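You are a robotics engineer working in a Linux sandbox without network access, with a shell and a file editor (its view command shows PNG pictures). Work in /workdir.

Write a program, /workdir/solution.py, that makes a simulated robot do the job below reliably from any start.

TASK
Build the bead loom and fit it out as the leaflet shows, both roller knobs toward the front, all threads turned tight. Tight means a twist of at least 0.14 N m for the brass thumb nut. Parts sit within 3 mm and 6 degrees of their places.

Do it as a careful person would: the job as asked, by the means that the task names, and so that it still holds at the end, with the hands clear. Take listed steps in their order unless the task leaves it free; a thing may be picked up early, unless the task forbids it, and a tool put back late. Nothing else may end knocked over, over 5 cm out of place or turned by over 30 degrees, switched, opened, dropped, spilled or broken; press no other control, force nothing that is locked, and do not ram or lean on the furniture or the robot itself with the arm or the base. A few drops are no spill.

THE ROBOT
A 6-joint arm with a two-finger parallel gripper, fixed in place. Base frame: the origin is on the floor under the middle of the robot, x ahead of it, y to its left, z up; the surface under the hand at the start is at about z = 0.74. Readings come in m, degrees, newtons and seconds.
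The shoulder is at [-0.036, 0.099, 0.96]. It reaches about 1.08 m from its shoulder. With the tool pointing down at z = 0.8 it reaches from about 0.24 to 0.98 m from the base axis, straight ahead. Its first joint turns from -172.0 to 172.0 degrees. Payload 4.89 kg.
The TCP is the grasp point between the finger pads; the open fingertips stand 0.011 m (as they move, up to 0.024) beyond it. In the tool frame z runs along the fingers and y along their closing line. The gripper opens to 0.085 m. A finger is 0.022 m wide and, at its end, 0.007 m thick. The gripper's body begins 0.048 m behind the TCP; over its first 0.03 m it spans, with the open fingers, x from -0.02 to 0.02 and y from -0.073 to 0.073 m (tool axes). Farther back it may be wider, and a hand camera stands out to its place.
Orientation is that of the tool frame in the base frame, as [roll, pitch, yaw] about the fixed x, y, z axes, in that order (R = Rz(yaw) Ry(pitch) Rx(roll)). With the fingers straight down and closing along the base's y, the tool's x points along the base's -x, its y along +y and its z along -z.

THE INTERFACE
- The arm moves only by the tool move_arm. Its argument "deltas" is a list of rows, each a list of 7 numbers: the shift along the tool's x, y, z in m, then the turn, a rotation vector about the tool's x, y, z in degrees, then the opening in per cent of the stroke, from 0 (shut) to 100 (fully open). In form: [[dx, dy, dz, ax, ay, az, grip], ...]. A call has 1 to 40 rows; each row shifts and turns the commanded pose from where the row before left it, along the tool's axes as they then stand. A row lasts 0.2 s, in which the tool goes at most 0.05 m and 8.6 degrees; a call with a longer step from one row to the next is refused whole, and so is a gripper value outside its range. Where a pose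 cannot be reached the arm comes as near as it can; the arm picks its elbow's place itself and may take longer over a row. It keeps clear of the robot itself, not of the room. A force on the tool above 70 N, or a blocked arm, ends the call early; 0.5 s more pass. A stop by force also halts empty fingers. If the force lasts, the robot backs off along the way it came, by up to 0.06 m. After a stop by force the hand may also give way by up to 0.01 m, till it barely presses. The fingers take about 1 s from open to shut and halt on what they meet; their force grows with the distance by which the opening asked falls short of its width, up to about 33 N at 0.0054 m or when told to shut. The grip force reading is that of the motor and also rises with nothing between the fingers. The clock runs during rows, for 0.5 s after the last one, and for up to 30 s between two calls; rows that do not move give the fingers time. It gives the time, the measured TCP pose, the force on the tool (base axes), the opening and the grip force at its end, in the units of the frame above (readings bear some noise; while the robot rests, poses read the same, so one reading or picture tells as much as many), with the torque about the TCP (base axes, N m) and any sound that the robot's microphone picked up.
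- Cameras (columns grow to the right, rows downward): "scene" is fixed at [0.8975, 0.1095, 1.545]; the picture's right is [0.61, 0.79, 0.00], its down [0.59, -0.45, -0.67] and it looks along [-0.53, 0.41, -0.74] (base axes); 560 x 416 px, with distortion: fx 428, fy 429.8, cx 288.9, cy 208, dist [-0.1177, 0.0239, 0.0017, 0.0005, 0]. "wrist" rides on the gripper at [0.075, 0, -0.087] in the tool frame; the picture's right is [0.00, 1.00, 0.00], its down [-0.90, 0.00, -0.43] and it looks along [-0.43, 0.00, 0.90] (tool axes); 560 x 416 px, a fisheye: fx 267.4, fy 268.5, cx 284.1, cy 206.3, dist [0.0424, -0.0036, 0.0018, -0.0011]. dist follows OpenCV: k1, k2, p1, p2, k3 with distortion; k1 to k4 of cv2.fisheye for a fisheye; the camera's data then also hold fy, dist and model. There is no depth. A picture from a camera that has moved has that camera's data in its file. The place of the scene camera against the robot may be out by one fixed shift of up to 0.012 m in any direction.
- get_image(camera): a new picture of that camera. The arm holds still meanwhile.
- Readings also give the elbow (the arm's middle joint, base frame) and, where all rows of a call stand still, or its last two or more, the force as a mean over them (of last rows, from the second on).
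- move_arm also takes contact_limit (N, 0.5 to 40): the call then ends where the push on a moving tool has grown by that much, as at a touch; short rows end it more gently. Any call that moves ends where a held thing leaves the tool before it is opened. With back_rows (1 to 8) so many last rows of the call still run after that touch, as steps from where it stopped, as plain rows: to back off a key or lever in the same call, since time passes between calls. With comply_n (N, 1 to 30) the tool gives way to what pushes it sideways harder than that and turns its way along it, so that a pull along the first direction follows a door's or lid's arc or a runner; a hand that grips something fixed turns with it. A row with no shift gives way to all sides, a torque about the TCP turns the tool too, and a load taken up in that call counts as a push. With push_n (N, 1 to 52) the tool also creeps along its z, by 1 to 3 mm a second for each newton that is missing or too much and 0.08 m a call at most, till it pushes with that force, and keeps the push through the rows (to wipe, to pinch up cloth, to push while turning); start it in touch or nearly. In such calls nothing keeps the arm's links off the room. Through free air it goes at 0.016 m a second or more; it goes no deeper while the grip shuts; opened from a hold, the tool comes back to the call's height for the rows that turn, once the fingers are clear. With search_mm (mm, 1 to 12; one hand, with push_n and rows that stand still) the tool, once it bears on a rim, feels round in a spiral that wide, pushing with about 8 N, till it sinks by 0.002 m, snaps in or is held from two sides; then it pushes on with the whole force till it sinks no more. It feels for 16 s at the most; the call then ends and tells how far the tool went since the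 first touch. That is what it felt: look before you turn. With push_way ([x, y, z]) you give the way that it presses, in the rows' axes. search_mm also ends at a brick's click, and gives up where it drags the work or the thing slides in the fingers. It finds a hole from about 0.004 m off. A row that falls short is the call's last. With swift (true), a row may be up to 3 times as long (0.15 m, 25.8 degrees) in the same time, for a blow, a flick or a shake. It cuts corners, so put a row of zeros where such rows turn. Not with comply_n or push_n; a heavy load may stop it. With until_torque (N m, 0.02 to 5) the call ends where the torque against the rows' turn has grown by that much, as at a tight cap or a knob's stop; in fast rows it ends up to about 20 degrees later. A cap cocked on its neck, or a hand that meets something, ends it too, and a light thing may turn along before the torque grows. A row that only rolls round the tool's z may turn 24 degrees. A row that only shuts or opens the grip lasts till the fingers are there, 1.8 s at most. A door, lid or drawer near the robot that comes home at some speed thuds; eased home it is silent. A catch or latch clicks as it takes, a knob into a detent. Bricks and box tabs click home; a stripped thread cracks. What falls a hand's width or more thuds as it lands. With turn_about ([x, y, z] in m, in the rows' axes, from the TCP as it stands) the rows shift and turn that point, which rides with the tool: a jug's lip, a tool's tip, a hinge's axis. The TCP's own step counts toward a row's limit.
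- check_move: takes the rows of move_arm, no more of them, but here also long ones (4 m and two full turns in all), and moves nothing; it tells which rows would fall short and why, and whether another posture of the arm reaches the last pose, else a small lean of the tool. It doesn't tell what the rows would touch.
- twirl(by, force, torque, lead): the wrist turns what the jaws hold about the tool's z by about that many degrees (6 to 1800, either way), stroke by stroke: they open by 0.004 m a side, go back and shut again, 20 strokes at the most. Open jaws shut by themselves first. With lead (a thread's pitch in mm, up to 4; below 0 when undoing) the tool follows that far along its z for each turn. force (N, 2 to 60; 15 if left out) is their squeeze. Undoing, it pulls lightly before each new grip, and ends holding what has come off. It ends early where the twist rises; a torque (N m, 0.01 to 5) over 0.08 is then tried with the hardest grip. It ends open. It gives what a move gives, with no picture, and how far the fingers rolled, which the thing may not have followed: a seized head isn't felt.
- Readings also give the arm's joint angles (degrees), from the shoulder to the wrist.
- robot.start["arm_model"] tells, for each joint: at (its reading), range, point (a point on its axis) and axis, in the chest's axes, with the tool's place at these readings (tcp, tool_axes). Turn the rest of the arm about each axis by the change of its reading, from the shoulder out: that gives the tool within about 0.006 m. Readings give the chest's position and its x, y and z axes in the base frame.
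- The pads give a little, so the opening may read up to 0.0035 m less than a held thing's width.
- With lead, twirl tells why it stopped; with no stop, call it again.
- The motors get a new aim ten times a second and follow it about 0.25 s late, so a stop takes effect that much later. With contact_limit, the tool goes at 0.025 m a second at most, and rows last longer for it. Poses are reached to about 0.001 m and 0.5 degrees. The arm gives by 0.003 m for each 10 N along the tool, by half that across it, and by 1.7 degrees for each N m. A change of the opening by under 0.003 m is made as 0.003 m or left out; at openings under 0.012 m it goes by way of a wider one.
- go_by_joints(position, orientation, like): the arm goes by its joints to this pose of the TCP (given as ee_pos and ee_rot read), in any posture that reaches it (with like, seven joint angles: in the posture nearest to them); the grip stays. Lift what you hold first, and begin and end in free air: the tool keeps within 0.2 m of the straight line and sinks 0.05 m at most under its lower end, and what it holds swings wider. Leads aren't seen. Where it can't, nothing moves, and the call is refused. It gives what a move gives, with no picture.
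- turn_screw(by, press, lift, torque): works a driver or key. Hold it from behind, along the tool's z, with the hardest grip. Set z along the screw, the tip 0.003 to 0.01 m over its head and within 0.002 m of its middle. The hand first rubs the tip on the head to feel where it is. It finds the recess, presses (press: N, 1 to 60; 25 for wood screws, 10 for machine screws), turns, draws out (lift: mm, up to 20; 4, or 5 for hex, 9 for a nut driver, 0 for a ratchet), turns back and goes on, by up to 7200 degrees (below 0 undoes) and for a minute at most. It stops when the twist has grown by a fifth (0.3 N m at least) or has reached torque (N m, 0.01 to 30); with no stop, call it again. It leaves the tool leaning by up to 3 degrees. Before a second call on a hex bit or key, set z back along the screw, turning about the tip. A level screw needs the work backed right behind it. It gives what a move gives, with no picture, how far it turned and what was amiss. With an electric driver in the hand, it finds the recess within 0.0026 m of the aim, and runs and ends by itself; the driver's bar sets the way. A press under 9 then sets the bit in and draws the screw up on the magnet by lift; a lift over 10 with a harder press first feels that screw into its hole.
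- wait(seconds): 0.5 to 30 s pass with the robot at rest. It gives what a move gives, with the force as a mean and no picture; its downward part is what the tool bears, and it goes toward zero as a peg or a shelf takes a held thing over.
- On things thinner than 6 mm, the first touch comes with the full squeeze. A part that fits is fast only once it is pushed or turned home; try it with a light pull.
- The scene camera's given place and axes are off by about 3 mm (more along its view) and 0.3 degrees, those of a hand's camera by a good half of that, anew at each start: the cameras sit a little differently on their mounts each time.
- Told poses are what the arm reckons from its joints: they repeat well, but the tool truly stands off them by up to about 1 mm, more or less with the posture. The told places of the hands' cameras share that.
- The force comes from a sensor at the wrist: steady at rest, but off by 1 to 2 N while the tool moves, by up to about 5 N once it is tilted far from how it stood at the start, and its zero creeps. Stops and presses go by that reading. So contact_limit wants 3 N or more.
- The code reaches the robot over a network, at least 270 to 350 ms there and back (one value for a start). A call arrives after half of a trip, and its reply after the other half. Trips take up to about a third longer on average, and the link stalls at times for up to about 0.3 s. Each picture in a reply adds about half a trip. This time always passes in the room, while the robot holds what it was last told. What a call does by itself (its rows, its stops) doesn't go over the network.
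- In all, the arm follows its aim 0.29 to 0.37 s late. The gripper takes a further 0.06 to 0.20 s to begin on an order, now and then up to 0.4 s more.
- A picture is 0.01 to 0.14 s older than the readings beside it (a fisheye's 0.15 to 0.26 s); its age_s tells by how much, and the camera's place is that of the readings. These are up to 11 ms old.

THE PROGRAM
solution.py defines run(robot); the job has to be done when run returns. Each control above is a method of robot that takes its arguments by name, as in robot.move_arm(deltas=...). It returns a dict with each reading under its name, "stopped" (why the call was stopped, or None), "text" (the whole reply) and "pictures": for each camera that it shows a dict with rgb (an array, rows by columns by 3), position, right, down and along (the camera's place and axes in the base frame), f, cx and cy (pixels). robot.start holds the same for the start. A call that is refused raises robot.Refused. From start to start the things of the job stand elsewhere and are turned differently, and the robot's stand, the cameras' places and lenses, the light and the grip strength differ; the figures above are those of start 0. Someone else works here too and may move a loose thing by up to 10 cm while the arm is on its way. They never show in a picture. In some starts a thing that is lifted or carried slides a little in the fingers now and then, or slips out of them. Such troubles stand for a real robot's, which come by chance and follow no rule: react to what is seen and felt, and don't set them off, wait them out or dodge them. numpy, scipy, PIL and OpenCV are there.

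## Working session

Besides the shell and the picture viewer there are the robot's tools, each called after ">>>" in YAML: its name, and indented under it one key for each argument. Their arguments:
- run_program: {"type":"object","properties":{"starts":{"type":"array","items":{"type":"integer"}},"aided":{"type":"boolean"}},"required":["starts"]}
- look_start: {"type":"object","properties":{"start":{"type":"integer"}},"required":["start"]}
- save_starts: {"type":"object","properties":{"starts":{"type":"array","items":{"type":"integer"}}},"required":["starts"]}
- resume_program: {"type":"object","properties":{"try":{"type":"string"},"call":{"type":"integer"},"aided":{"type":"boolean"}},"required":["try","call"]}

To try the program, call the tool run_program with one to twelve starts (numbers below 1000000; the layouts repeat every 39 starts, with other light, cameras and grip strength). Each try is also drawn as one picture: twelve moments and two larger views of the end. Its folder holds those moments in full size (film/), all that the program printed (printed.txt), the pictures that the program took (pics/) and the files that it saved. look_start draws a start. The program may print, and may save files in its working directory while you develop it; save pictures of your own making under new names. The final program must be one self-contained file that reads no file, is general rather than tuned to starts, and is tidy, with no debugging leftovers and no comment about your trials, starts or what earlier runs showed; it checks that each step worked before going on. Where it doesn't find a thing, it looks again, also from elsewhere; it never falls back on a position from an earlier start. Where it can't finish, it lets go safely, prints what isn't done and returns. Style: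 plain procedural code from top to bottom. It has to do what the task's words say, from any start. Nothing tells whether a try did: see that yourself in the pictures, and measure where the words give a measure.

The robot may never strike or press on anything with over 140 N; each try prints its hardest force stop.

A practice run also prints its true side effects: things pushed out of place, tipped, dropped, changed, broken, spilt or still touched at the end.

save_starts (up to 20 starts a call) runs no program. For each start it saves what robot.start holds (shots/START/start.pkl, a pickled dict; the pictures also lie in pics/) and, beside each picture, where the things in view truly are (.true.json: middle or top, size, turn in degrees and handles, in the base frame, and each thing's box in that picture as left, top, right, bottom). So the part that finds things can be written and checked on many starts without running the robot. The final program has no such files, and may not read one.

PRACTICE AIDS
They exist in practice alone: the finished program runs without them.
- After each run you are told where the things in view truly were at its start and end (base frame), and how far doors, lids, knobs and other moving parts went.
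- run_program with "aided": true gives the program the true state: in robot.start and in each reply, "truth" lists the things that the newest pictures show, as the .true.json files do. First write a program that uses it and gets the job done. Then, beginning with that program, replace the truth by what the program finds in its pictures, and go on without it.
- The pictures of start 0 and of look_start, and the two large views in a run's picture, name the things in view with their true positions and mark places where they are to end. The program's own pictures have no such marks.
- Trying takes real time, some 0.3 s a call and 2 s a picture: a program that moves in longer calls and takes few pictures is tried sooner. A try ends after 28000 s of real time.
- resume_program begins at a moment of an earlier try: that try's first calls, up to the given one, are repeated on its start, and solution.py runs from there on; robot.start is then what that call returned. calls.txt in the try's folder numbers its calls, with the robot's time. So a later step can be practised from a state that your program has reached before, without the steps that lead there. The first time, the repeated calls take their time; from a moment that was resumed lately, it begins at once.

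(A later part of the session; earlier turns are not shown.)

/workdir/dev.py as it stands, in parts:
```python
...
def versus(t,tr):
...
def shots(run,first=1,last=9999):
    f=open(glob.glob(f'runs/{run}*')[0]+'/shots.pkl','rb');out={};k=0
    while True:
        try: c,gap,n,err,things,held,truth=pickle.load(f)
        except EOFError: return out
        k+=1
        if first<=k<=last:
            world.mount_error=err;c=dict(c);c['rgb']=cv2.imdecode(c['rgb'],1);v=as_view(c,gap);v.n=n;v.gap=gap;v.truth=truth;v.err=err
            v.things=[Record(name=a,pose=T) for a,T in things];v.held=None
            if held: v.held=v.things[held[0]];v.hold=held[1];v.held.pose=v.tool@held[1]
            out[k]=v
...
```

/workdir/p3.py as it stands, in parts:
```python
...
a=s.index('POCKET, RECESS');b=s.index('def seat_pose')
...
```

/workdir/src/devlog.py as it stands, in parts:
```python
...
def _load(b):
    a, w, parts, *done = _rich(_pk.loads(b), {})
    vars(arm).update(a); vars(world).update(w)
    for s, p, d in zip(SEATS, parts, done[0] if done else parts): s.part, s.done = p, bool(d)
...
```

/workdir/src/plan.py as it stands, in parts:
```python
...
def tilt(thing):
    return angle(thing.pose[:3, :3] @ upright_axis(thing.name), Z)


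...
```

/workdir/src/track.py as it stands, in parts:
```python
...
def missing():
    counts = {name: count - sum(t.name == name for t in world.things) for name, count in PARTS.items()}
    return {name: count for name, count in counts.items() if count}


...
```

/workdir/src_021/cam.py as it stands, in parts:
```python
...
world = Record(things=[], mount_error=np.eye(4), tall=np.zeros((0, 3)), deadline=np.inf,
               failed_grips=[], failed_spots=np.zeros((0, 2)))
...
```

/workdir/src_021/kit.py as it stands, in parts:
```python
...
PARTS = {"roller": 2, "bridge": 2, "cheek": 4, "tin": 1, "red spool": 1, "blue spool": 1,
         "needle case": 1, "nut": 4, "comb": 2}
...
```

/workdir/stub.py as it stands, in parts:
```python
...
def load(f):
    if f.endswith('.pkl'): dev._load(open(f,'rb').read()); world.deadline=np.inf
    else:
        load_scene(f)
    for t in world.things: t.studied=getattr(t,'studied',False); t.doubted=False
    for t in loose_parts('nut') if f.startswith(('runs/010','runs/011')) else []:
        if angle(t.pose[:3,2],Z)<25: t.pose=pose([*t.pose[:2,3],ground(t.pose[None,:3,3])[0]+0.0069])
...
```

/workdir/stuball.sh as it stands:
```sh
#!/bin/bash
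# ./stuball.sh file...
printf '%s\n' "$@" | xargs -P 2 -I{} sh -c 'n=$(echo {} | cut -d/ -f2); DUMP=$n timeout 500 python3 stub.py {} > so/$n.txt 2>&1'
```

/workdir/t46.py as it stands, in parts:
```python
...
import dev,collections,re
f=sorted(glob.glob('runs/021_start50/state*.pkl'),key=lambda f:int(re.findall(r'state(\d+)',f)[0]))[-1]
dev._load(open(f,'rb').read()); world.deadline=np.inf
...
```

>>> run_program:
  starts: [78,83,91,94,96,98,99]
  aided: true

```text
start 78: the program ran to its end; ended at 131 s after 57 calls; force stops 0; side effects: none; picture: runs/022_start78/film.png
truly, at the start (base frame, m): bead loom bed middle [0.328, 0.529, 0.791], turned 5.0 degrees; loom cheek middle [-0.128, 0.455, 0.749], turned 85.0 degrees; loom cheek middle [0.016, 0.663, 0.749], turned -1.0 degrees; loom cheek middle [-0.002, 0.525, 0.779], turned -156.0 degrees; loom cheek middle [0.188, 0.631, 0.749], turned 87.0 degrees; warp roller middle [0.539, 0.43, 0.76], turned -3.0 degrees; loom bridge middle [-0.009, 0.4, 0.754], turned 164.0 degrees; warp comb middle [0.511, 0.519, 0.759], turned -4.0 degrees; warp roller middle [0.596, 0.427, 0.76], turned -3.0 degrees; loom bridge middle [0.082, 0.442, 0.754], turned -1.0 degrees; warp comb middle [0.698, 0.422, 0.761], turned -3.0 degrees; red thread spool middle [0.54, 0.616, 0.766], turned -155.0 degrees; blue thread spool middle [0.59, 0.61, 0.766], turned 82.0 degrees; yellow needle case middle [0.639, 0.585, 0.778], turned -3.0 degrees; seed bead tin middle [0.697, 0.582, 0.761], turned -3.0 degrees; brass thumb nut middle [0.665, 0.478, 0.755], turned 99.0 degrees
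truly, at the end (base frame, m): bead loom bed middle [0.328, 0.529, 0.791], turned 5.0 degrees; loom cheek middle [-0.128, 0.455, 0.749], turned 85.0 degrees; loom cheek middle [0.016, 0.663, 0.749], turned -1.0 degrees; loom cheek middle [-0.002, 0.525, 0.779], turned -156.0 degrees; loom cheek middle [0.188, 0.631, 0.749], turned 87.0 degrees; warp roller middle [0.539, 0.43, 0.76], turned -3.0 degrees; loom bridge middle [-0.009, 0.4, 0.754], turned 164.0 degrees; warp comb middle [0.511, 0.519, 0.759], turned -4.0 degrees; warp roller middle [0.596, 0.427, 0.76], turned -3.0 degrees; loom bridge middle [0.082, 0.442, 0.754], turned -1.0 degrees; warp comb middle [0.698, 0.422, 0.761], turned -3.0 degrees; red thread spool middle [0.54, 0.616, 0.766], turned -155.0 degrees; blue thread spool middle [0.59, 0.61, 0.766], turned 82.0 degrees; yellow needle case middle [0.639, 0.585, 0.778], turned -3.0 degrees; seed bead tin middle [0.697, 0.582, 0.761], turned -3.0 degrees; brass thumb nut middle [0.665, 0.478, 0.755], turned 99.0 degrees

start 83: the program ran to its end; ended at 134 s after 61 calls; force stops 0; side effects: none; picture: runs/022_start83/film.png
truly, at the start (base frame, m): bead loom bed middle [0.487, 0.42, 0.791], turned -87.0 degrees; loom cheek middle [0.135, 0.469, 0.779], turned -92.0 degrees; loom cheek middle [-0.018, 0.445, 0.749], turned -112.0 degrees; loom cheek middle [0.018, 0.534, 0.771], turned -123.0 degrees; loom cheek middle [0.239, 0.511, 0.779], turned -51.0 degrees; warp roller middle [0.641, 0.335, 0.76], turned 0.0 degrees; loom bridge middle [0.043, 0.316, 0.754], turned -29.0 degrees; warp comb middle [0.674, 0.439, 0.759], turned -143.0 degrees; warp roller middle [0.698, 0.335, 0.76], turned 0.0 degrees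; loom bridge middle [0.258, 0.358, 0.752], turned 21.0 degrees; warp comb middle [0.799, 0.435, 0.759], turned 93.0 degrees; red thread spool middle [0.786, 0.394, 0.766], turned -9.0 degrees; blue thread spool middle [0.865, 0.394, 0.753], turned 93.0 degrees; yellow needle case middle [0.733, 0.495, 0.778], turned 0.0 degrees; seed bead tin middle [0.791, 0.495, 0.761], turned 0.0 degrees; brass thumb nut middle [0.622, 0.442, 0.755], turned -77.0 degrees
truly, at the end (base frame, m): bead loom bed middle [0.487, 0.42, 0.791], turned -87.0 degrees; loom cheek middle [0.135, 0.469, 0.779], turned -92.0 degrees; loom cheek middle [-0.018, 0.445, 0.749], turned -112.0 degrees; loom cheek middle [0.018, 0.534, 0.771], turned -123.0 degrees; loom cheek middle [0.239, 0.511, 0.779], turned -51.0 degrees; warp roller middle [0.641, 0.335, 0.76], turned 0.0 degrees; loom bridge middle [0.043, 0.316, 0.754], turned -29.0 degrees; warp comb middle [0.674, 0.439, 0.759], turned -143.0 degrees; warp roller middle [0.698, 0.335, 0.76], turned 0.0 degrees; loom bridge middle [0.258, 0.358, 0.752], turned 21.0 degrees; warp comb middle [0.799, 0.435, 0.759], turned 93.0 degrees; red thread spool middle [0.786, 0.394, 0.766], turned -9.0 degrees; blue thread spool middle [0.865, 0.394, 0.753], turned 93.0 degrees; yellow needle case middle [0.733, 0.495, 0.778], turned 0.0 degrees; seed bead tin middle [0.791, 0.495, 0.761], turned 0.0 degrees; brass thumb nut middle [0.622, 0.442, 0.755], turned -77.0 degrees

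start 91: the program ran to its end; ended at 130 s after 62 calls; force stops 0; side effects: none; picture: runs/022_start91/film.png
truly, at the start (base frame, m): bead loom bed middle [0.594, 0.064, 0.791], turned -45.0 degrees; loom cheek middle [0.451, 0.416, 0.749], turned 146.0 degrees; loom cheek middle [0.476, 0.331, 0.779], turned 103.0 degrees; loom cheek middle [0.475, 0.156, 0.768], turned -135.0 degrees; loom cheek middle [0.447, 0.249, 0.779], turned -31.0 degrees; warp roller middle [0.692, -0.138, 0.76], turned -43.0 degrees; loom bridge middle [0.255, 0.291, 0.753], turned 16.0 degrees; warp comb middle [0.759, -0.317, 0.756], turned -70.0 degrees; warp roller middle [0.733, -0.177, 0.76], turned -43.0 degrees; loom bridge middle [0.377, 0.117, 0.754], turned -138.0 degrees; warp comb middle [0.714, -0.269, 0.757], turned 114.0 degrees; red thread spool middle [0.794, -0.015, 0.766], turned -43.0 degrees; blue thread spool middle [0.848, -0.041, 0.766], turned -121.0 degrees; yellow needle case middle [0.869, -0.086, 0.778], turned -43.0 degrees; seed bead tin middle [0.94, -0.127, 0.761], turned -123.0 degrees; brass thumb nut middle [0.729, -0.052, 0.755], turned -156.0 degrees
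truly, at the end (base frame, m): bead loom bed middle [0.594, 0.064, 0.791], turned -45.0 degrees; loom cheek middle [0.475, 0.156, 0.768], turned -135.0 degrees; warp roller middle [0.692, -0.138, 0.76], turned -43.0 degrees; loom bridge middle [0.255, 0.291, 0.753], turned 16.0 degrees; warp comb middle [0.759, -0.317, 0.756], turned -70.0 degrees; warp roller middle [0.733, -0.177, 0.76], turned -43.0 degrees; loom bridge middle [0.377, 0.117, 0.754], turned -138.0 degrees; warp comb middle [0.714, -0.269, 0.757], turned 114.0 degrees; red thread spool middle [0.794, -0.015, 0.766], turned -43.0 degrees; blue thread spool middle [0.848, -0.041, 0.766], turned -121.0 degrees; yellow needle case middle [0.869, -0.086, 0.778], turned -43.0 degrees; seed bead tin middle [0.94, -0.127, 0.761], turned -123.0 degrees; brass thumb nut middle [0.729, -0.052, 0.755], turned -156.0 degrees; brass thumb nut middle [0.892, -0.217, 0.747], turned 123.0 degrees; brass thumb nut middle [0.814, -0.183, 0.755], turned -106.0 degrees; brass thumb nut middle [0.822, -0.297, 0.751], turned 43.0 degrees

start 94: the program ran to its end; ended at 150 s after 64 calls; force stops 0; side effects: none; picture: runs/022_start94/film.png
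truly, at the start (base frame, m): bead loom bed middle [0.577, 0.05, 0.791], turned -45.0 degrees; loom cheek middle [0.396, 0.424, 0.779], turned 14.0 degrees; loom cheek middle [0.436, 0.377, 0.779], turned -161.0 degrees; loom cheek middle [0.272, 0.235, 0.779], turned 178.0 degrees; loom cheek middle [0.348, 0.161, 0.779], turned 110.0 degrees; warp roller middle [0.69, -0.145, 0.76], turned -45.0 degrees; loom bridge middle [0.289, 0.332, 0.753], turned 22.0 degrees; warp comb middle [0.621, -0.148, 0.743], turned -148.0 degrees; warp roller middle [0.73, -0.185, 0.76], turned -45.0 degrees; loom bridge middle [0.425, 0.275, 0.754], turned 71.0 degrees; warp comb middle [0.706, -0.069, 0.751], turned 142.0 degrees; red thread spool middle [0.734, -0.024, 0.762], turned 42.0 degrees; blue thread spool middle [0.84, -0.069, 0.766], turned -44.0 degrees; yellow needle case middle [0.868, -0.098, 0.778], turned -45.0 degrees; seed bead tin middle [0.909, -0.139, 0.761], turned -45.0 degrees; brass thumb nut middle [0.725, -0.265, 0.755], turned 120.0 degrees
truly, at the end (base frame, m): bead loom bed middle [0.577, 0.05, 0.791], turned -45.0 degrees; loom cheek middle [0.272, 0.235, 0.779], turned 178.0 degrees; loom cheek middle [0.348, 0.161, 0.779], turned 110.0 degrees; warp roller middle [0.69, -0.145, 0.76], turned -45.0 degrees; loom bridge middle [0.289, 0.332, 0.753], turned 22.0 degrees; warp comb middle [0.621, -0.148, 0.743], turned -148.0 degrees; warp roller middle [0.73, -0.185, 0.76], turned -45.0 degrees; loom bridge middle [0.425, 0.275, 0.754], turned 71.0 degrees; warp comb middle [0.706, -0.069, 0.751], turned 142.0 degrees; red thread spool middle [0.734, -0.024, 0.762], turned 42.0 degrees; blue thread spool middle [0.84, -0.069, 0.766],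 turned -44.0 degrees; yellow needle case middle [0.868, -0.098, 0.778], turned -45.0 degrees; seed bead tin middle [0.909, -0.139, 0.761], turned -45.0 degrees; brass thumb nut middle [0.725, -0.265, 0.755], turned 120.0 degrees; brass thumb nut middle [0.83, -0.141, 0.755], turned -156.0 degrees; brass thumb nut middle [0.815, -0.197, 0.755], turned 105.0 degrees

start 96: the program ran to its end; ended at 263 s after 116 calls; force stops 0; side effects: none; picture: runs/022_start96/film.png
truly, at the start (base frame, m): bead loom bed middle [0.27, 0.605, 0.791], turned -3.0 degrees; loom cheek middle [-0.121, 0.669, 0.779], turned 14.0 degrees; loom cheek middle [-0.124, 0.624, 0.779], turned -2.0 degrees; loom cheek middle [-0.083, 0.578, 0.779], turned -76.0 degrees; loom cheek middle [0.028, 0.677, 0.779], turned -148.0 degrees; warp roller middle [0.497, 0.484, 0.76], turned 0.0 degrees; loom bridge middle [-0.085, 0.437, 0.754], turned 156.0 degrees; warp comb middle [0.636, 0.525, 0.759], turned -85.0 degrees; warp roller middle [0.554, 0.484, 0.76], turned 0.0 degrees; loom bridge middle [0.025, 0.429, 0.754], turned 17.0 degrees; warp comb middle [0.697, 0.449, 0.743], turned -76.0 degrees; red thread spool middle [0.64, 0.382, 0.753], turned -177.0 degrees; blue thread spool middle [0.502, 0.708, 0.753], turned 176.0 degrees; yellow needle case middle [0.589, 0.644, 0.778], turned 0.0 degrees; seed bead tin middle [0.647, 0.645, 0.761], turned 0.0 degrees; brass thumb nut middle [0.528, 0.573, 0.755], turned 129.0 degrees
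truly, at the end (base frame, m): bead loom bed middle [0.27, 0.605, 0.791], turned -3.0 degrees; loom cheek middle [-0.121, 0.669, 0.779], turned 14.0 degrees; loom cheek middle [-0.124, 0.624, 0.779], turned -2.0 degrees; loom cheek middle [-0.083, 0.578, 0.779], turned -76.0 degrees; loom cheek middle [0.028, 0.677, 0.779], turned -148.0 degrees; warp roller middle [0.497, 0.484, 0.76], turned 0.0 degrees; loom bridge middle [-0.085, 0.437, 0.754], turned 156.0 degrees; warp comb middle [0.636, 0.525, 0.759], turned -85.0 degrees; warp roller middle [0.554, 0.484, 0.76], turned 0.0 degrees; loom bridge middle [0.025, 0.429, 0.754], turned 17.0 degrees; warp comb middle [0.697, 0.449, 0.743], turned -76.0 degrees; red thread spool middle [0.64, 0.382, 0.753], turned -177.0 degrees; blue thread spool middle [0.502, 0.708, 0.753], turned 176.0 degrees; yellow needle case middle [0.589, 0.644, 0.778], turned 0.0 degrees; seed bead tin middle [0.647, 0.645, 0.761], turned 0.0 degrees; brass thumb nut middle [0.528, 0.573, 0.755], turned 129.0 degrees

start 98: the program ran to its end; ended at 135 s after 59 calls; force stops 0; side effects: none; picture: runs/022_start98/film.png
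truly, at the start (base frame, m): bead loom bed middle [0.375, 0.548, 0.791], turned -5.0 degrees; loom cheek middle [-0.001, 0.545, 0.779], turned 178.0 degrees; loom cheek middle [0.03, 0.598, 0.779], turned -180.0 degrees; loom cheek middle [0.086, 0.409, 0.779], turned -90.0 degrees; loom cheek middle [0.106, 0.568, 0.779], turned 98.0 degrees; warp roller middle [0.591, 0.432, 0.76], turned 179.0 degrees; loom bridge middle [0.003, 0.465, 0.754], turned -105.0 degrees; warp comb middle [0.751, 0.546, 0.759], turned -100.0 degrees; warp roller middle [0.648, 0.435, 0.76], turned 0.0 degrees; loom bridge middle [0.01, 0.371, 0.754], turned -90.0 degrees; warp comb middle [0.572, 0.597, 0.759], turned -54.0 degrees; red thread spool middle [0.706, 0.494, 0.766], turned -39.0 degrees; blue thread spool middle [0.632, 0.595, 0.766], turned 0.0 degrees; yellow needle case middle [0.683, 0.595, 0.778], turned 0.0 degrees; seed bead tin middle [0.707, 0.353, 0.758], turned 36.0 degrees; brass thumb nut middle [0.72, 0.599, 0.755], turned 84.0 degrees
truly, at the end (base frame, m): bead loom bed middle [0.375, 0.548, 0.791], turned -5.0 degrees; loom cheek middle [-0.001, 0.545, 0.779], turned 178.0 degrees; loom cheek middle [0.03, 0.598, 0.779], turned -180.0 degrees; loom cheek middle [0.086, 0.409, 0.779], turned -90.0 degrees; loom cheek middle [0.106, 0.568, 0.779], turned 98.0 degrees; warp roller middle [0.591, 0.432, 0.76], turned 179.0 degrees; loom bridge middle [0.003, 0.465, 0.754], turned -105.0 degrees; warp comb middle [0.751, 0.546, 0.759], turned -100.0 degrees; warp roller middle [0.648, 0.435, 0.76], turned 0.0 degrees; loom bridge middle [0.01, 0.371, 0.754], turned -90.0 degrees; warp comb middle [0.572, 0.597, 0.759], turned -54.0 degrees; red thread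 spool middle [0.706, 0.494, 0.766], turned -39.0 degrees; blue thread spool middle [0.632, 0.595, 0.766], turned 0.0 degrees; yellow needle case middle [0.683, 0.595, 0.778], turned 0.0 degrees; seed bead tin middle [0.707, 0.353, 0.758], turned 36.0 degrees; brass thumb nut middle [0.72, 0.599, 0.755], turned 84.0 degrees

start 99: the program ran to its end; ended at 122 s after 57 calls; force stops 0; side effects: none; picture: runs/022_start99/film.png
truly, at the start (base frame, m): bead loom bed middle [0.373, 0.421, 0.791], turned -1.0 degrees; loom cheek middle [0.019, 0.451, 0.779], turned 31.0 degrees; loom cheek middle [0.033, 0.5, 0.779], turned -180.0 degrees; loom cheek middle [-0.068, 0.38, 0.749], turned -144.0 degrees; loom cheek middle [0.152, 0.524, 0.779], turned 48.0 degrees; warp roller middle [0.58, 0.326, 0.76], turned 0.0 degrees; loom bridge middle [0.033, 0.337, 0.754], turned -180.0 degrees; warp comb middle [0.782, 0.324, 0.747], turned 18.0 degrees; warp roller middle [0.637, 0.326, 0.76], turned 0.0 degrees; loom bridge middle [0.155, 0.255, 0.753], turned -131.0 degrees; warp comb middle [0.695, 0.263, 0.759], turned -44.0 degrees; red thread spool middle [0.553, 0.512, 0.766], turned -99.0 degrees; blue thread spool middle [0.621, 0.486, 0.766], turned 0.0 degrees; yellow needle case middle [0.672, 0.486, 0.778], turned 0.0 degrees; seed bead tin middle [0.777, 0.491, 0.758], turned 57.0 degrees; brass thumb nut middle [0.683, 0.423, 0.755], turned 22.0 degrees
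truly, at the end (base frame, m): bead loom bed middle [0.373, 0.421, 0.791], turned -1.0 degrees; loom cheek middle [0.019, 0.451, 0.779], turned 31.0 degrees; loom cheek middle [0.033, 0.5, 0.779], turned -180.0 degrees; loom cheek middle [-0.068, 0.38, 0.749], turned -144.0 degrees; loom cheek middle [0.152, 0.524, 0.779], turned 48.0 degrees; warp roller middle [0.58, 0.326, 0.76], turned 0.0 degrees; loom bridge middle [0.033, 0.337, 0.754], turned -180.0 degrees; warp comb middle [0.782, 0.324, 0.747], turned 18.0 degrees; warp roller middle [0.637, 0.326, 0.76], turned 0.0 degrees; loom bridge middle [0.155, 0.255, 0.753], turned -131.0 degrees; warp comb middle [0.695, 0.263, 0.759], turned -44.0 degrees; red thread spool middle [0.553, 0.512, 0.766], turned -99.0 degrees; blue thread spool middle [0.621, 0.486, 0.766], turned 0.0 degrees; yellow needle case middle [0.672, 0.486, 0.778], turned 0.0 degrees; seed bead tin middle [0.777, 0.491, 0.758], turned 57.0 degrees; brass thumb nut middle [0.683, 0.423, 0.755], turned 22.0 degrees
```

```bash
cd /workdir && cat > t49.py <<'E'
"""survey results against truth: python3 t49.py RUNPREFIX"""
import os,sys; os.environ['STUB']='1'
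from dev import *
import dev,re
for d in sorted(glob.glob(f'runs/{sys.argv[1]}*')):
    st=sorted(glob.glob(d+'/state*.pkl'),key=lambda f:int(re.findall(r'state(\d+)',f)[0]))
    if not st: print(d,'NO STATE',open(d+'/printed.txt').read()[:300]); continue
    dev._load(open(st[0],'rb').read()); n=int(d.split('start')[1])%39
    tr=json.load(open(f'shots/{n}/pics/000_scene.true.json'))['things']
    f=open(d+'/shots.pkl','rb')
    while True:
        try: x=pickle.load(f)[-1] or []
        except EOFError: break
        x=x['things'] if isinstance(x,dict) else x
        tr+=[a for a in x if not any(a['name']==b['name'] and np.linalg.norm(np.subtract(a['centre'],b['centre']))<0.004 for b in tr)]
    out=[]
    for t in world.things:
        if t.name in PARTS:
            s,bad=versus(t,tr)
            if bad or t.score<0.45 or tilt(t)>3 or ' z' in s: out.append(s+(f' T{tilt(t):.0f}' if tilt(t)>120 else ''))
    print(d[5:],f'L{n}',missing() or '','; '.join(out).replace('0.','.'),open(d+'/printed.txt').read()[:200].replace('\n',' '))
E
python3 t49.py 022; (nohup ./stuball.sh runs/022*/state*.pkl > /dev/null 2>&1 &)
```

```text
022_start78 L0  cheek .72 d.7 t90/90; cheek .68 d1.0 t90/90; cheek .59 d1.0 t90/90; nut .61 z755 t0; nut .54 z755 t0; nut .51 z751 t42 
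022_start83 L5  bridge .73 d1.0 t8/8; cheek .78 d1.0 t90/90; blue spool .54 d.7 t90/90; nut .74 z749 t17; nut .71 z755 t0; nut .55 z747 t0 T180 
022_start91 L13  bridge .73 d.7 t8/8; cheek .82 d.9 t68/68; cheek .68 d.3 t90/90; nut .65 z755 t0; nut .63 z747 t0; nut .53 z751 t90; comb .67 d.7 t14/14; comb .67 d.1 t16/15 
022_start94 L16  bridge .80 d.4 t8/8; red spool .69 d.6 t45/46; nut .69 z755 t0; nut .58 z751 t90; **comb .52 d5.1 t109/90 
022_start96 L18  red spool .57 d.3 t90/90; blue spool .52 d.8 t90/90; nut .63 z749 t19; nut .64 z755 t0; nut .56 z751 t90; comb .54 d.8 t90/90 
022_start98 L20  tin .78 d1.3 t15/16; nut .71 z755 t0; nut .70 z748 t13; nut .65 z755 t0 
022_start99 L21  bridge .72 d1.0 t8/7; cheek .76 d.8 t90/90; tin .75 d1.2 t15/15; nut .69 z755 t0; nut .67 z755 t0; nut .53 z747 t0 T180; comb .62 d1.0 t114/113 
```

>>> run_program:
  starts: [100,101,103,104,106,107,108]
  aided: true

```text
start 100: the program ran to its end; ended at 136 s after 60 calls; force stops 0; side effects: none; picture: runs/023_start100/film.png
truly, at the start (base frame, m): bead loom bed middle [0.435, 0.511, 0.791], turned -2.0 degrees; loom cheek middle [0.222, 0.516, 0.779], turned 113.0 degrees; loom cheek middle [0.122, 0.632, 0.779], turned -54.0 degrees; loom cheek middle [0.191, 0.58, 0.779], turned 175.0 degrees; loom cheek middle [0.019, 0.631, 0.779], turned -147.0 degrees; warp roller middle [0.649, 0.441, 0.76], turned 1.0 degrees; loom bridge middle [0.014, 0.405, 0.754], turned -111.0 degrees; warp comb middle [0.75, 0.505, 0.759], turned -128.0 degrees; warp roller middle [0.706, 0.442, 0.76], turned 1.0 degrees; loom bridge middle [0.206, 0.387, 0.754], turned -53.0 degrees; warp comb middle [0.617, 0.411, 0.759], turned -177.0 degrees; red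 thread spool middle [0.625, 0.66, 0.753], turned -2.0 degrees; blue thread spool middle [0.677, 0.656, 0.753], turned -180.0 degrees; yellow needle case middle [0.74, 0.602, 0.778], turned 0.0 degrees; seed bead tin middle [0.821, 0.586, 0.761], turned -67.0 degrees; brass thumb nut middle [0.615, 0.538, 0.755], turned -50.0 degrees
truly, at the end (base frame, m): bead loom bed middle [0.435, 0.511, 0.791], turned -2.0 degrees; loom cheek middle [0.222, 0.516, 0.779], turned 113.0 degrees; loom cheek middle [0.122, 0.632, 0.779], turned -54.0 degrees; warp roller middle [0.649, 0.441, 0.76], turned 1.0 degrees; loom bridge middle [0.014, 0.405, 0.754], turned -111.0 degrees; warp comb middle [0.75, 0.505, 0.759], turned -128.0 degrees; warp roller middle [0.706, 0.442, 0.76], turned 1.0 degrees; loom bridge middle [0.206, 0.387, 0.754], turned -53.0 degrees; warp comb middle [0.617, 0.411, 0.759], turned -177.0 degrees; red thread spool middle [0.625, 0.66, 0.753], turned -2.0 degrees; blue thread spool middle [0.677, 0.656, 0.753], turned -180.0 degrees; yellow needle case middle [0.74, 0.602, 0.778], turned 0.0 degrees; seed bead tin middle [0.821, 0.586, 0.761], turned -67.0 degrees; brass thumb nut middle [0.615, 0.538, 0.755], turned -50.0 degrees; brass thumb nut middle [0.666, 0.569, 0.755], turned -71.0 degrees; brass thumb nut middle [0.748, 0.374, 0.755], turned -172.0 degrees

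start 101: the program ran to its end; ended at 142 s after 63 calls; force stops 0; side effects: none; picture: runs/023_start101/film.png
truly, at the start (base frame, m): bead loom bed middle [0.48, -0.337, 0.791], turned -96.0 degrees; loom cheek middle [0.558, 0.124, 0.751], turned 14.0 degrees; loom cheek middle [0.568, -0.096, 0.779], turned -8.0 degrees; loom cheek middle [0.488, 0.008, 0.779], turned 123.0 degrees; loom cheek middle [0.328, 0.109, 0.749], turned -172.0 degrees; warp roller middle [0.393, -0.547, 0.76], turned -88.0 degrees; loom bridge middle [0.385, 0.008, 0.754], turned 92.0 degrees; warp comb middle [0.397, -0.662, 0.761], turned -88.0 degrees; warp roller middle [0.395, -0.604, 0.76], turned -88.0 degrees; loom bridge middle [0.484, -0.109, 0.754], turned 4.0 degrees; warp comb middle [0.399, -0.707, 0.761], turned -88.0 degrees; red thread spool middle [0.552, -0.582, 0.766], turned 38.0 degrees; blue thread spool middle [0.448, -0.661, 0.766], turned 180.0 degrees; yellow needle case middle [0.556, -0.634, 0.778], turned -88.0 degrees; seed bead tin middle [0.558, -0.692, 0.761], turned -88.0 degrees; brass thumb nut middle [0.494, -0.523, 0.755], turned -54.0 degrees
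truly, at the end (base frame, m): bead loom bed middle [0.48, -0.337, 0.791], turned -96.0 degrees; loom cheek middle [0.558, 0.124, 0.751], turned 14.0 degrees; loom cheek middle [0.568, -0.096, 0.779], turned -8.0 degrees; loom cheek middle [0.488, 0.008, 0.779], turned 123.0 degrees; loom cheek middle [0.328, 0.109, 0.749], turned -172.0 degrees; warp roller middle [0.393, -0.547, 0.76], turned -88.0 degrees; loom bridge middle [0.385, 0.008, 0.754], turned 92.0 degrees; warp comb middle [0.397, -0.662, 0.761], turned -88.0 degrees; warp roller middle [0.395, -0.604, 0.76], turned -88.0 degrees; loom bridge middle [0.484, -0.109, 0.754], turned 4.0 degrees; warp comb middle [0.399, -0.707, 0.761], turned -88.0 degrees; red thread spool middle [0.552, -0.582, 0.766], turned 38.0 degrees; blue thread spool middle [0.448, -0.661, 0.766], turned 180.0 degrees; yellow needle case middle [0.556, -0.634, 0.778], turned -88.0 degrees; seed bead tin middle [0.558, -0.692, 0.761], turned -88.0 degrees; brass thumb nut middle [0.494, -0.523, 0.755], turned -54.0 degrees

start 103: the program ran to its end; ended at 131 s after 63 calls; force stops 0; side effects: none; picture: runs/023_start103/film.png
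truly, at the start (base frame, m): bead loom bed middle [0.458, 0.565, 0.791], turned -93.0 degrees; loom cheek middle [0.057, 0.618, 0.779], turned -178.0 degrees; loom cheek middle [0.049, 0.685, 0.779], turned -7.0 degrees; loom cheek middle [0.137, 0.64, 0.779], turned 0.0 degrees; loom cheek middle [0.231, 0.672, 0.749], turned -80.0 degrees; warp roller middle [0.59, 0.522, 0.76], turned -2.0 degrees; loom bridge middle [-0.025, 0.537, 0.754], turned 150.0 degrees; warp comb middle [0.704, 0.518, 0.761], turned -2.0 degrees; warp roller middle [0.647, 0.52, 0.76], turned -2.0 degrees; loom bridge middle [0.177, 0.535, 0.754], turned -138.0 degrees; warp comb middle [0.749, 0.517, 0.761], turned -2.0 degrees; red thread spool middle [0.7, 0.459, 0.766], turned -60.0 degrees; blue thread spool middle [0.697, 0.741, 0.753], turned -4.0 degrees; yellow needle case middle [0.687, 0.678, 0.778], turned -2.0 degrees; seed bead tin middle [0.722, 0.633, 0.761], turned -6.0 degrees; brass thumb nut middle [0.772, 0.616, 0.755], turned -105.0 degrees
truly, at the end (base frame, m): bead loom bed middle [0.458, 0.565, 0.791], turned -93.0 degrees; loom cheek middle [0.057, 0.618, 0.779], turned -178.0 degrees; loom cheek middle [0.049, 0.685, 0.779], turned -7.0 degrees; loom cheek middle [0.137, 0.64, 0.779], turned 0.0 degrees; loom cheek middle [0.231, 0.672, 0.749], turned -80.0 degrees; warp roller middle [0.59, 0.522, 0.76], turned -2.0 degrees; loom bridge middle [-0.025, 0.537, 0.754], turned 150.0 degrees; warp comb middle [0.704, 0.518, 0.761], turned -2.0 degrees; warp roller middle [0.647, 0.52, 0.76], turned -2.0 degrees; loom bridge middle [0.177, 0.535, 0.754], turned -138.0 degrees; warp comb middle [0.749, 0.517, 0.761], turned -2.0 degrees; red thread spool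 middle [0.7, 0.459, 0.766], turned -60.0 degrees; blue thread spool middle [0.697, 0.741, 0.753], turned -4.0 degrees; yellow needle case middle [0.687, 0.678, 0.778], turned -2.0 degrees; seed bead tin middle [0.722, 0.633, 0.761], turned -6.0 degrees; brass thumb nut middle [0.772, 0.616, 0.755], turned -105.0 degrees

start 104: the program ran to its end; ended at 134 s after 60 calls; force stops 0; side effects: none; picture: runs/023_start104/film.png
truly, at the start (base frame, m): bead loom bed middle [0.418, 0.536, 0.791], turned 1.0 degrees; loom cheek middle [0.096, 0.549, 0.779], turned 26.0 degrees; loom cheek middle [0.087, 0.629, 0.779], turned -89.0 degrees; loom cheek middle [-0.019, 0.48, 0.749], turned 85.0 degrees; loom cheek middle [0.221, 0.621, 0.779], turned -94.0 degrees; warp roller middle [0.655, 0.409, 0.76], turned 6.0 degrees; loom bridge middle [0.053, 0.381, 0.753], turned -44.0 degrees; warp comb middle [0.769, 0.421, 0.761], turned 6.0 degrees; warp roller middle [0.712, 0.415, 0.76], turned 6.0 degrees; loom bridge middle [0.185, 0.479, 0.754], turned 8.0 degrees; warp comb middle [0.814, 0.363, 0.759], turned -137.0 degrees; red thread spool middle [0.743, 0.517, 0.766], turned 110.0 degrees; blue thread spool middle [0.799, 0.479, 0.766], turned 3.0 degrees; yellow needle case middle [0.731, 0.578, 0.778], turned 6.0 degrees; seed bead tin middle [0.806, 0.602, 0.761], turned 124.0 degrees; brass thumb nut middle [0.631, 0.651, 0.747], turned -71.0 degrees
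truly, at the end (base frame, m): bead loom bed middle [0.418, 0.536, 0.791], turned 1.0 degrees; loom cheek middle [0.096, 0.549, 0.779], turned 26.0 degrees; loom cheek middle [0.087, 0.629, 0.779], turned -89.0 degrees; loom cheek middle [-0.019, 0.48, 0.749], turned 85.0 degrees; loom cheek middle [0.221, 0.621, 0.779], turned -94.0 degrees; warp roller middle [0.655, 0.409, 0.76], turned 6.0 degrees; loom bridge middle [0.053, 0.381, 0.753], turned -44.0 degrees; warp comb middle [0.769, 0.421, 0.761], turned 6.0 degrees; warp roller middle [0.712, 0.415, 0.76], turned 6.0 degrees; loom bridge middle [0.185, 0.479, 0.754], turned 8.0 degrees; warp comb middle [0.814, 0.363, 0.759], turned -137.0 degrees; red thread spool middle [0.743, 0.517, 0.766], turned 110.0 degrees; blue thread spool middle [0.799, 0.479, 0.766], turned 3.0 degrees; yellow needle case middle [0.731, 0.578, 0.778], turned 6.0 degrees; seed bead tin middle [0.806, 0.602, 0.761], turned 124.0 degrees; brass thumb nut middle [0.631, 0.651, 0.747], turned -71.0 degrees

start 106: the program ran to its end; ended at 127 s after 60 calls; force stops 0; side effects: none; picture: runs/023_start106/film.png
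truly, at the start (base frame, m): bead loom bed middle [0.352, 0.592, 0.791], turned 97.0 degrees; loom cheek middle [-0.059, 0.615, 0.779], turned -171.0 degrees; loom cheek middle [-0.018, 0.456, 0.779], turned -15.0 degrees; loom cheek middle [0.005, 0.683, 0.779], turned -36.0 degrees; loom cheek middle [0.093, 0.629, 0.779], turned -32.0 degrees; warp roller middle [0.54, 0.535, 0.76], turned 0.0 degrees; loom bridge middle [-0.039, 0.526, 0.754], turned 107.0 degrees; warp comb middle [0.588, 0.676, 0.759], turned 96.0 degrees; warp roller middle [0.597, 0.535, 0.76], turned 0.0 degrees; loom bridge middle [0.142, 0.525, 0.754], turned 59.0 degrees; warp comb middle [0.733, 0.474, 0.757], turned 76.0 degrees; red thread spool middle [0.534, 0.757, 0.753], turned 178.0 degrees; blue thread spool middle [0.631, 0.627, 0.766], turned 98.0 degrees; yellow needle case middle [0.633, 0.695, 0.778], turned 0.0 degrees; seed bead tin middle [0.695, 0.605, 0.761], turned -16.0 degrees; brass thumb nut middle [0.672, 0.679, 0.755], turned -17.0 degrees
truly, at the end (base frame, m): bead loom bed middle [0.352, 0.592, 0.791], turned 97.0 degrees; loom cheek middle [-0.059, 0.615, 0.779], turned -171.0 degrees; loom cheek middle [0.005, 0.683, 0.779], turned -36.0 degrees; loom cheek middle [0.093, 0.629, 0.779], turned -32.0 degrees; warp roller middle [0.54, 0.535, 0.76], turned 0.0 degrees; warp comb middle [0.588, 0.676, 0.759], turned 96.0 degrees; warp roller middle [0.597, 0.535, 0.76], turned 0.0 degrees; warp comb middle [0.733, 0.474, 0.757], turned 76.0 degrees; red thread spool middle [0.534, 0.757, 0.753], turned 178.0 degrees; blue thread spool middle [0.631, 0.627, 0.766], turned 98.0 degrees; yellow needle case middle [0.633, 0.695, 0.778], turned 0.0 degrees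; seed bead tin middle [0.695, 0.605, 0.761], turned -16.0 degrees; brass thumb nut middle [0.672, 0.679, 0.755], turned -17.0 degrees; brass thumb nut middle [0.68, 0.718, 0.755], turned 11.0 degrees; brass thumb nut middle [0.635, 0.482, 0.755], turned -177.0 degrees; loom fittings board middle [0.615, 0.595, 0.75], turned 0.0 degrees

start 107: the program ran to its end; ended at 141 s after 63 calls; force stops 0; side effects: none; picture: runs/023_start107/film.png
truly, at the start (base frame, m): bead loom bed middle [0.46, 0.447, 0.791], turned -2.0 degrees; loom cheek middle [0.071, 0.578, 0.779], turned 103.0 degrees; loom cheek middle [0.071, 0.483, 0.779], turned 89.0 degrees; loom cheek middle [0.158, 0.522, 0.779], turned -27.0 degrees; loom cheek middle [0.256, 0.578, 0.779], turned -3.0 degrees; warp roller middle [0.69, 0.385, 0.76], turned 0.0 degrees; loom bridge middle [0.089, 0.332, 0.754], turned 18.0 degrees; warp comb middle [0.839, 0.33, 0.759], turned 64.0 degrees; warp roller middle [0.747, 0.385, 0.76], turned 0.0 degrees; loom bridge middle [0.204, 0.386, 0.754], turned 171.0 degrees; warp comb middle [0.783, 0.349, 0.759], turned 10.0 degrees; red thread spool middle [0.622, 0.537, 0.753], turned 94.0 degrees; blue thread spool middle [0.817, 0.444, 0.766], turned -159.0 degrees; yellow needle case middle [0.783, 0.545, 0.778], turned 0.0 degrees; seed bead tin middle [0.844, 0.583, 0.759], turned 64.0 degrees; brass thumb nut middle [0.702, 0.574, 0.755], turned 144.0 degrees
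truly, at the end (base frame, m): bead loom bed middle [0.46, 0.447, 0.791], turned -2.0 degrees; warp roller middle [0.69, 0.385, 0.76], turned 0.0 degrees; loom bridge middle [0.089, 0.332, 0.754], turned 18.0 degrees; warp comb middle [0.839, 0.33, 0.759], turned 64.0 degrees; warp roller middle [0.747, 0.385, 0.76], turned 0.0 degrees; loom bridge middle [0.204, 0.386, 0.754], turned 171.0 degrees; warp comb middle [0.783, 0.349, 0.759], turned 10.0 degrees; red thread spool middle [0.622, 0.537, 0.753], turned 94.0 degrees; blue thread spool middle [0.817, 0.444, 0.766], turned -159.0 degrees; yellow needle case middle [0.783, 0.545, 0.778], turned 0.0 degrees; seed bead tin middle [0.844, 0.583, 0.759], turned 64.0 degrees; brass thumb nut middle [0.702, 0.574, 0.755], turned 144.0 degrees; brass thumb nut middle [0.745, 0.584, 0.749], turned -107.0 degrees; brass thumb nut middle [0.791, 0.487, 0.755], turned 180.0 degrees; brass thumb nut middle [0.624, 0.36, 0.747], turned 136.0 degrees; loom fittings board middle [0.765, 0.445, 0.75], turned 0.0 degrees

start 108: the program ran to its end; ended at 140 s after 60 calls; force stops 0; side effects: none; picture: runs/023_start108/film.png
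truly, at the start (base frame, m): bead loom bed middle [0.325, 0.565, 0.791], turned 0.0 degrees; loom cheek middle [0.011, 0.584, 0.779], turned -110.0 degrees; loom cheek middle [-0.054, 0.675, 0.779], turned 53.0 degrees; loom cheek middle [0.137, 0.577, 0.779], turned -28.0 degrees; loom cheek middle [0.103, 0.641, 0.779], turned 113.0 degrees; warp roller middle [0.544, 0.482, 0.76], turned 3.0 degrees; loom bridge middle [-0.03, 0.406, 0.752], turned -81.0 degrees; warp comb middle [0.702, 0.422, 0.759], turned 55.0 degrees; warp roller middle [0.601, 0.485, 0.76], turned 3.0 degrees; loom bridge middle [0.1, 0.486, 0.754], turned 37.0 degrees; warp comb middle [0.653, 0.405, 0.756], turned -4.0 degrees; red thread spool middle [0.503, 0.69, 0.753], turned -176.0 degrees; blue thread spool middle [0.577, 0.644, 0.766], turned 3.0 degrees; yellow needle case middle [0.628, 0.647, 0.778], turned 3.0 degrees; seed bead tin middle [0.728, 0.615, 0.759], turned 27.0 degrees; brass thumb nut middle [0.504, 0.578, 0.755], turned -102.0 degrees
truly, at the end (base frame, m): bead loom bed middle [0.325, 0.565, 0.791], turned 0.0 degrees; loom cheek middle [0.011, 0.584, 0.779], turned -110.0 degrees; loom cheek middle [0.137, 0.577, 0.779], turned -28.0 degrees; loom cheek middle [0.103, 0.641, 0.779], turned 113.0 degrees; warp roller middle [0.544, 0.482, 0.76], turned 3.0 degrees; loom bridge middle [-0.03, 0.406, 0.752], turned -81.0 degrees; warp comb middle [0.702, 0.422, 0.759], turned 55.0 degrees; warp roller middle [0.601, 0.485, 0.76], turned 3.0 degrees; loom bridge middle [0.1, 0.486, 0.754], turned 37.0 degrees; warp comb middle [0.653, 0.405, 0.756], turned -4.0 degrees; red thread spool middle [0.503, 0.69, 0.753], turned -176.0 degrees; blue thread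 spool middle [0.577, 0.644, 0.766], turned 3.0 degrees; yellow needle case middle [0.628, 0.647, 0.778], turned 3.0 degrees; seed bead tin middle [0.728, 0.615, 0.759], turned 27.0 degrees; brass thumb nut middle [0.504, 0.578, 0.755], turned -102.0 degrees; brass thumb nut middle [0.488, 0.506, 0.751], turned 90.0 degrees
```

```bash
cd /workdir && ls && ls runs | tail -30 && grep -h RESULT so/022*.txt; grep -c SETBACK so/022*.txt; wc -l src/*.py
```

```text
__pycache__
base.py
dev.py
e1.py
e10.py
e11.py
e12.py
e2.py
e3.py
e4.py
e5.py
e6.py
e7.py
e8.py
e9.py
ed.py
fit0.pkl
geo_meas.py
lg.sh
meas.py
mk.sh
mon.txt
o1.txt
o2.txt
p1.py
p2.py
p3.py
p4.py
p5.py
p6.py
p7.py
p8.py
p9.py
pics
runs
sheet.py
shots
so
solution.py
solution_014.py
src
src_020
src_021
start0
stub.py
stuball.sh
t1.py
t10.py
t11.py
t12.py
t13.py
t14.py
t15.py
t16.py
t17.py
t18.py
t19.py
t2.py
t20.py
t21.py
t22.py
t23.py
t24.py
t25.py
t26.py
t3.py
t30.py
t31.py
t32.py
t33.py
t34.py
t35.py
t36.py
t37.py
t38.py
t39.py
t4.py
t40.py
t41.py
t42.py
t43.py
t44.py
t45.py
t46.py
t47.py
t48.py
t49.py
t5.py
t6.py
t7.py
t8.py
t9.py
texcal.pkl
tr.py
u.py
v
015_start19
016_start19
017_start19
018_start19
019_start19
020_start40
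020_start41
020_start42
020_start43
020_start45
020_start47
020_start48
021_start49
021_start50
021_start51
021_start56
022_start78
022_start83
022_start91
022_start94
022_start96
022_start98
022_start99
023_start100
023_start101
023_start103
023_start104
023_start106
023_start107
023_start108
RESULT ok runs/022_start78/state57.pkl 891 s 333 calls 45 cpu
RESULT ok runs/022_start83/state61.pkl 927 s 322 calls 39 cpu
RESULT ok runs/022_start91/state62.pkl 915 s 329 calls 33 cpu
RESULT ok runs/022_start94/state64.pkl 887 s 315 calls 28 cpu
RESULT ok runs/022_start96/state116.pkl 898 s 325 calls 31 cpu
RESULT ok runs/022_start98/state59.pkl 772 s 281 calls 21 cpu
RESULT ok runs/022_start99/state57.pkl 928 s 326 calls 35 cpu
so/022_start78.txt:0
so/022_start83.txt:0
so/022_start91.txt:0
so/022_start94.txt:0
so/022_start96.txt:0
so/022_start98.txt:0
so/022_start99.txt:0
   490 src/cam.py
    87 src/devlog.py
   239 src/geo.py
   161 src/grip.py
   446 src/job.py
    66 src/kin.py
    75 src/kit.py
   160 src/look.py
   186 src/mot.py
    45 src/mot0.py
    99 src/plan.py
   144 src/track.py
  2198 total
```

```bash
cd /workdir && cat mk.sh stuball.sh lg.sh; cat t49.py; timeout 500 python3 t49.py 023
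```

```text
#!/bin/bash
# ./mk.sh [run call]
cd /workdir; for f in $(cat src/ORDER) devlog; do cat src/$f.py; done > solution.py; [ -n "$2" ] && echo "RESUME = ('$1', $2)" >> solution.py; python3 -m py_compile solution.py
#!/bin/bash
# ./stuball.sh file...
printf '%s\n' "$@" | xargs -P 2 -I{} sh -c 'n=$(echo {} | cut -d/ -f2); DUMP=$n timeout 500 python3 stub.py {} > so/$n.txt 2>&1'
#!/bin/bash
# ./lg.sh run [from call] [to call]
awk -v a=${2:-0} -v b=${3:-99999} '{match($0,/#[0-9]+/); n=substr($0,RSTART+1,RLENGTH-1)+0; if(n>=a&&n<=b) print}' runs/$1*/log.txt | sed -E 's/^\[ *([0-9]+)\.[0-9] +[0-9]+ (#[0-9]+) (p[0-9]+)\]/\1\2\3/; s/ +/ /g; s/\[ /[/g; s/([ [-])0\./\1./g' | cut -c1-${W:-170}
"""survey results against truth: python3 t49.py RUNPREFIX"""
import os,sys; os.environ['STUB']='1'
from dev import *
import dev,re
for d in sorted(glob.glob(f'runs/{sys.argv[1]}*')):
    st=sorted(glob.glob(d+'/state*.pkl'),key=lambda f:int(re.findall(r'state(\d+)',f)[0]))
    if not st: print(d,'NO STATE',open(d+'/printed.txt').read()[:300]); continue
    dev._load(open(st[0],'rb').read()); n=int(d.split('start')[1])%39
    tr=json.load(open(f'shots/{n}/pics/000_scene.true.json'))['things']
    f=open(d+'/shots.pkl','rb')
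    while True:
        try: x=pickle.load(f)[-1] or []
        except EOFError: break
        x=x['things'] if isinstance(x,dict) else x
        tr+=[a for a in x if not any(a['name']==b['name'] and np.linalg.norm(np.subtract(a['centre'],b['centre']))<0.004 for b in tr)]
    out=[]
    for t in world.things:
        if t.name in PARTS:
            s,bad=versus(t,tr)
            if bad or t.score<0.45 or tilt(t)>3 or ' z' in s: out.append(s+(f' T{tilt(t):.0f}' if tilt(t)>120 else ''))
    print(d[5:],f'L{n}',missing() or '','; '.join(out).replace('0.','.'),open(d+'/printed.txt').read()[:200].replace('\n',' '))
023_start100 L22  red spool .60 d.4 t90/90; blue spool .54 d.2 t90/90; nut .72 z755 t0; nut .71 z755 t0; nut .66 z755 t0 
023_start101 L23  cheek .70 d.7 t90/90; cheek .62 d2.3 t90/90; nut .59 z755 t0; nut .58 z755 t0; nut .45 z751 t90; comb .66 d1.8 t7/0 
023_start103 L25  cheek .72 d.7 t90/90; blue spool .52 d.9 t90/90; nut .68 z755 t0; nut .66 z755 t0 
023_start104 L26  bridge .73 d.9 t8/8; cheek .68 d.5 t90/90; nut .69 z755 t0; nut .68 z755 t0; nut .57 z751 t90 
023_start106 L28  red spool .58 d.5 t90/90; nut .64 z755 t0; nut .61 z755 t0; nut .61 z755 t0; comb .60 d.8 t14/16 
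023_start107 L29  tin .76 d1.4 t18/19; red spool .64 d1.0 t90/90; nut .70 z755 t0; nut .69 z749 t15; nut .57 z747 t0 T180 
023_start108 L30  bridge .73 d.6 t10/11; tin .75 d1.3 t20/20; red spool .59 d.9 t90/90; nut .71 z755 t0; nut .68 z755 t0; nut .60 z751 t90; comb .55 d3.3 t19/13 
```

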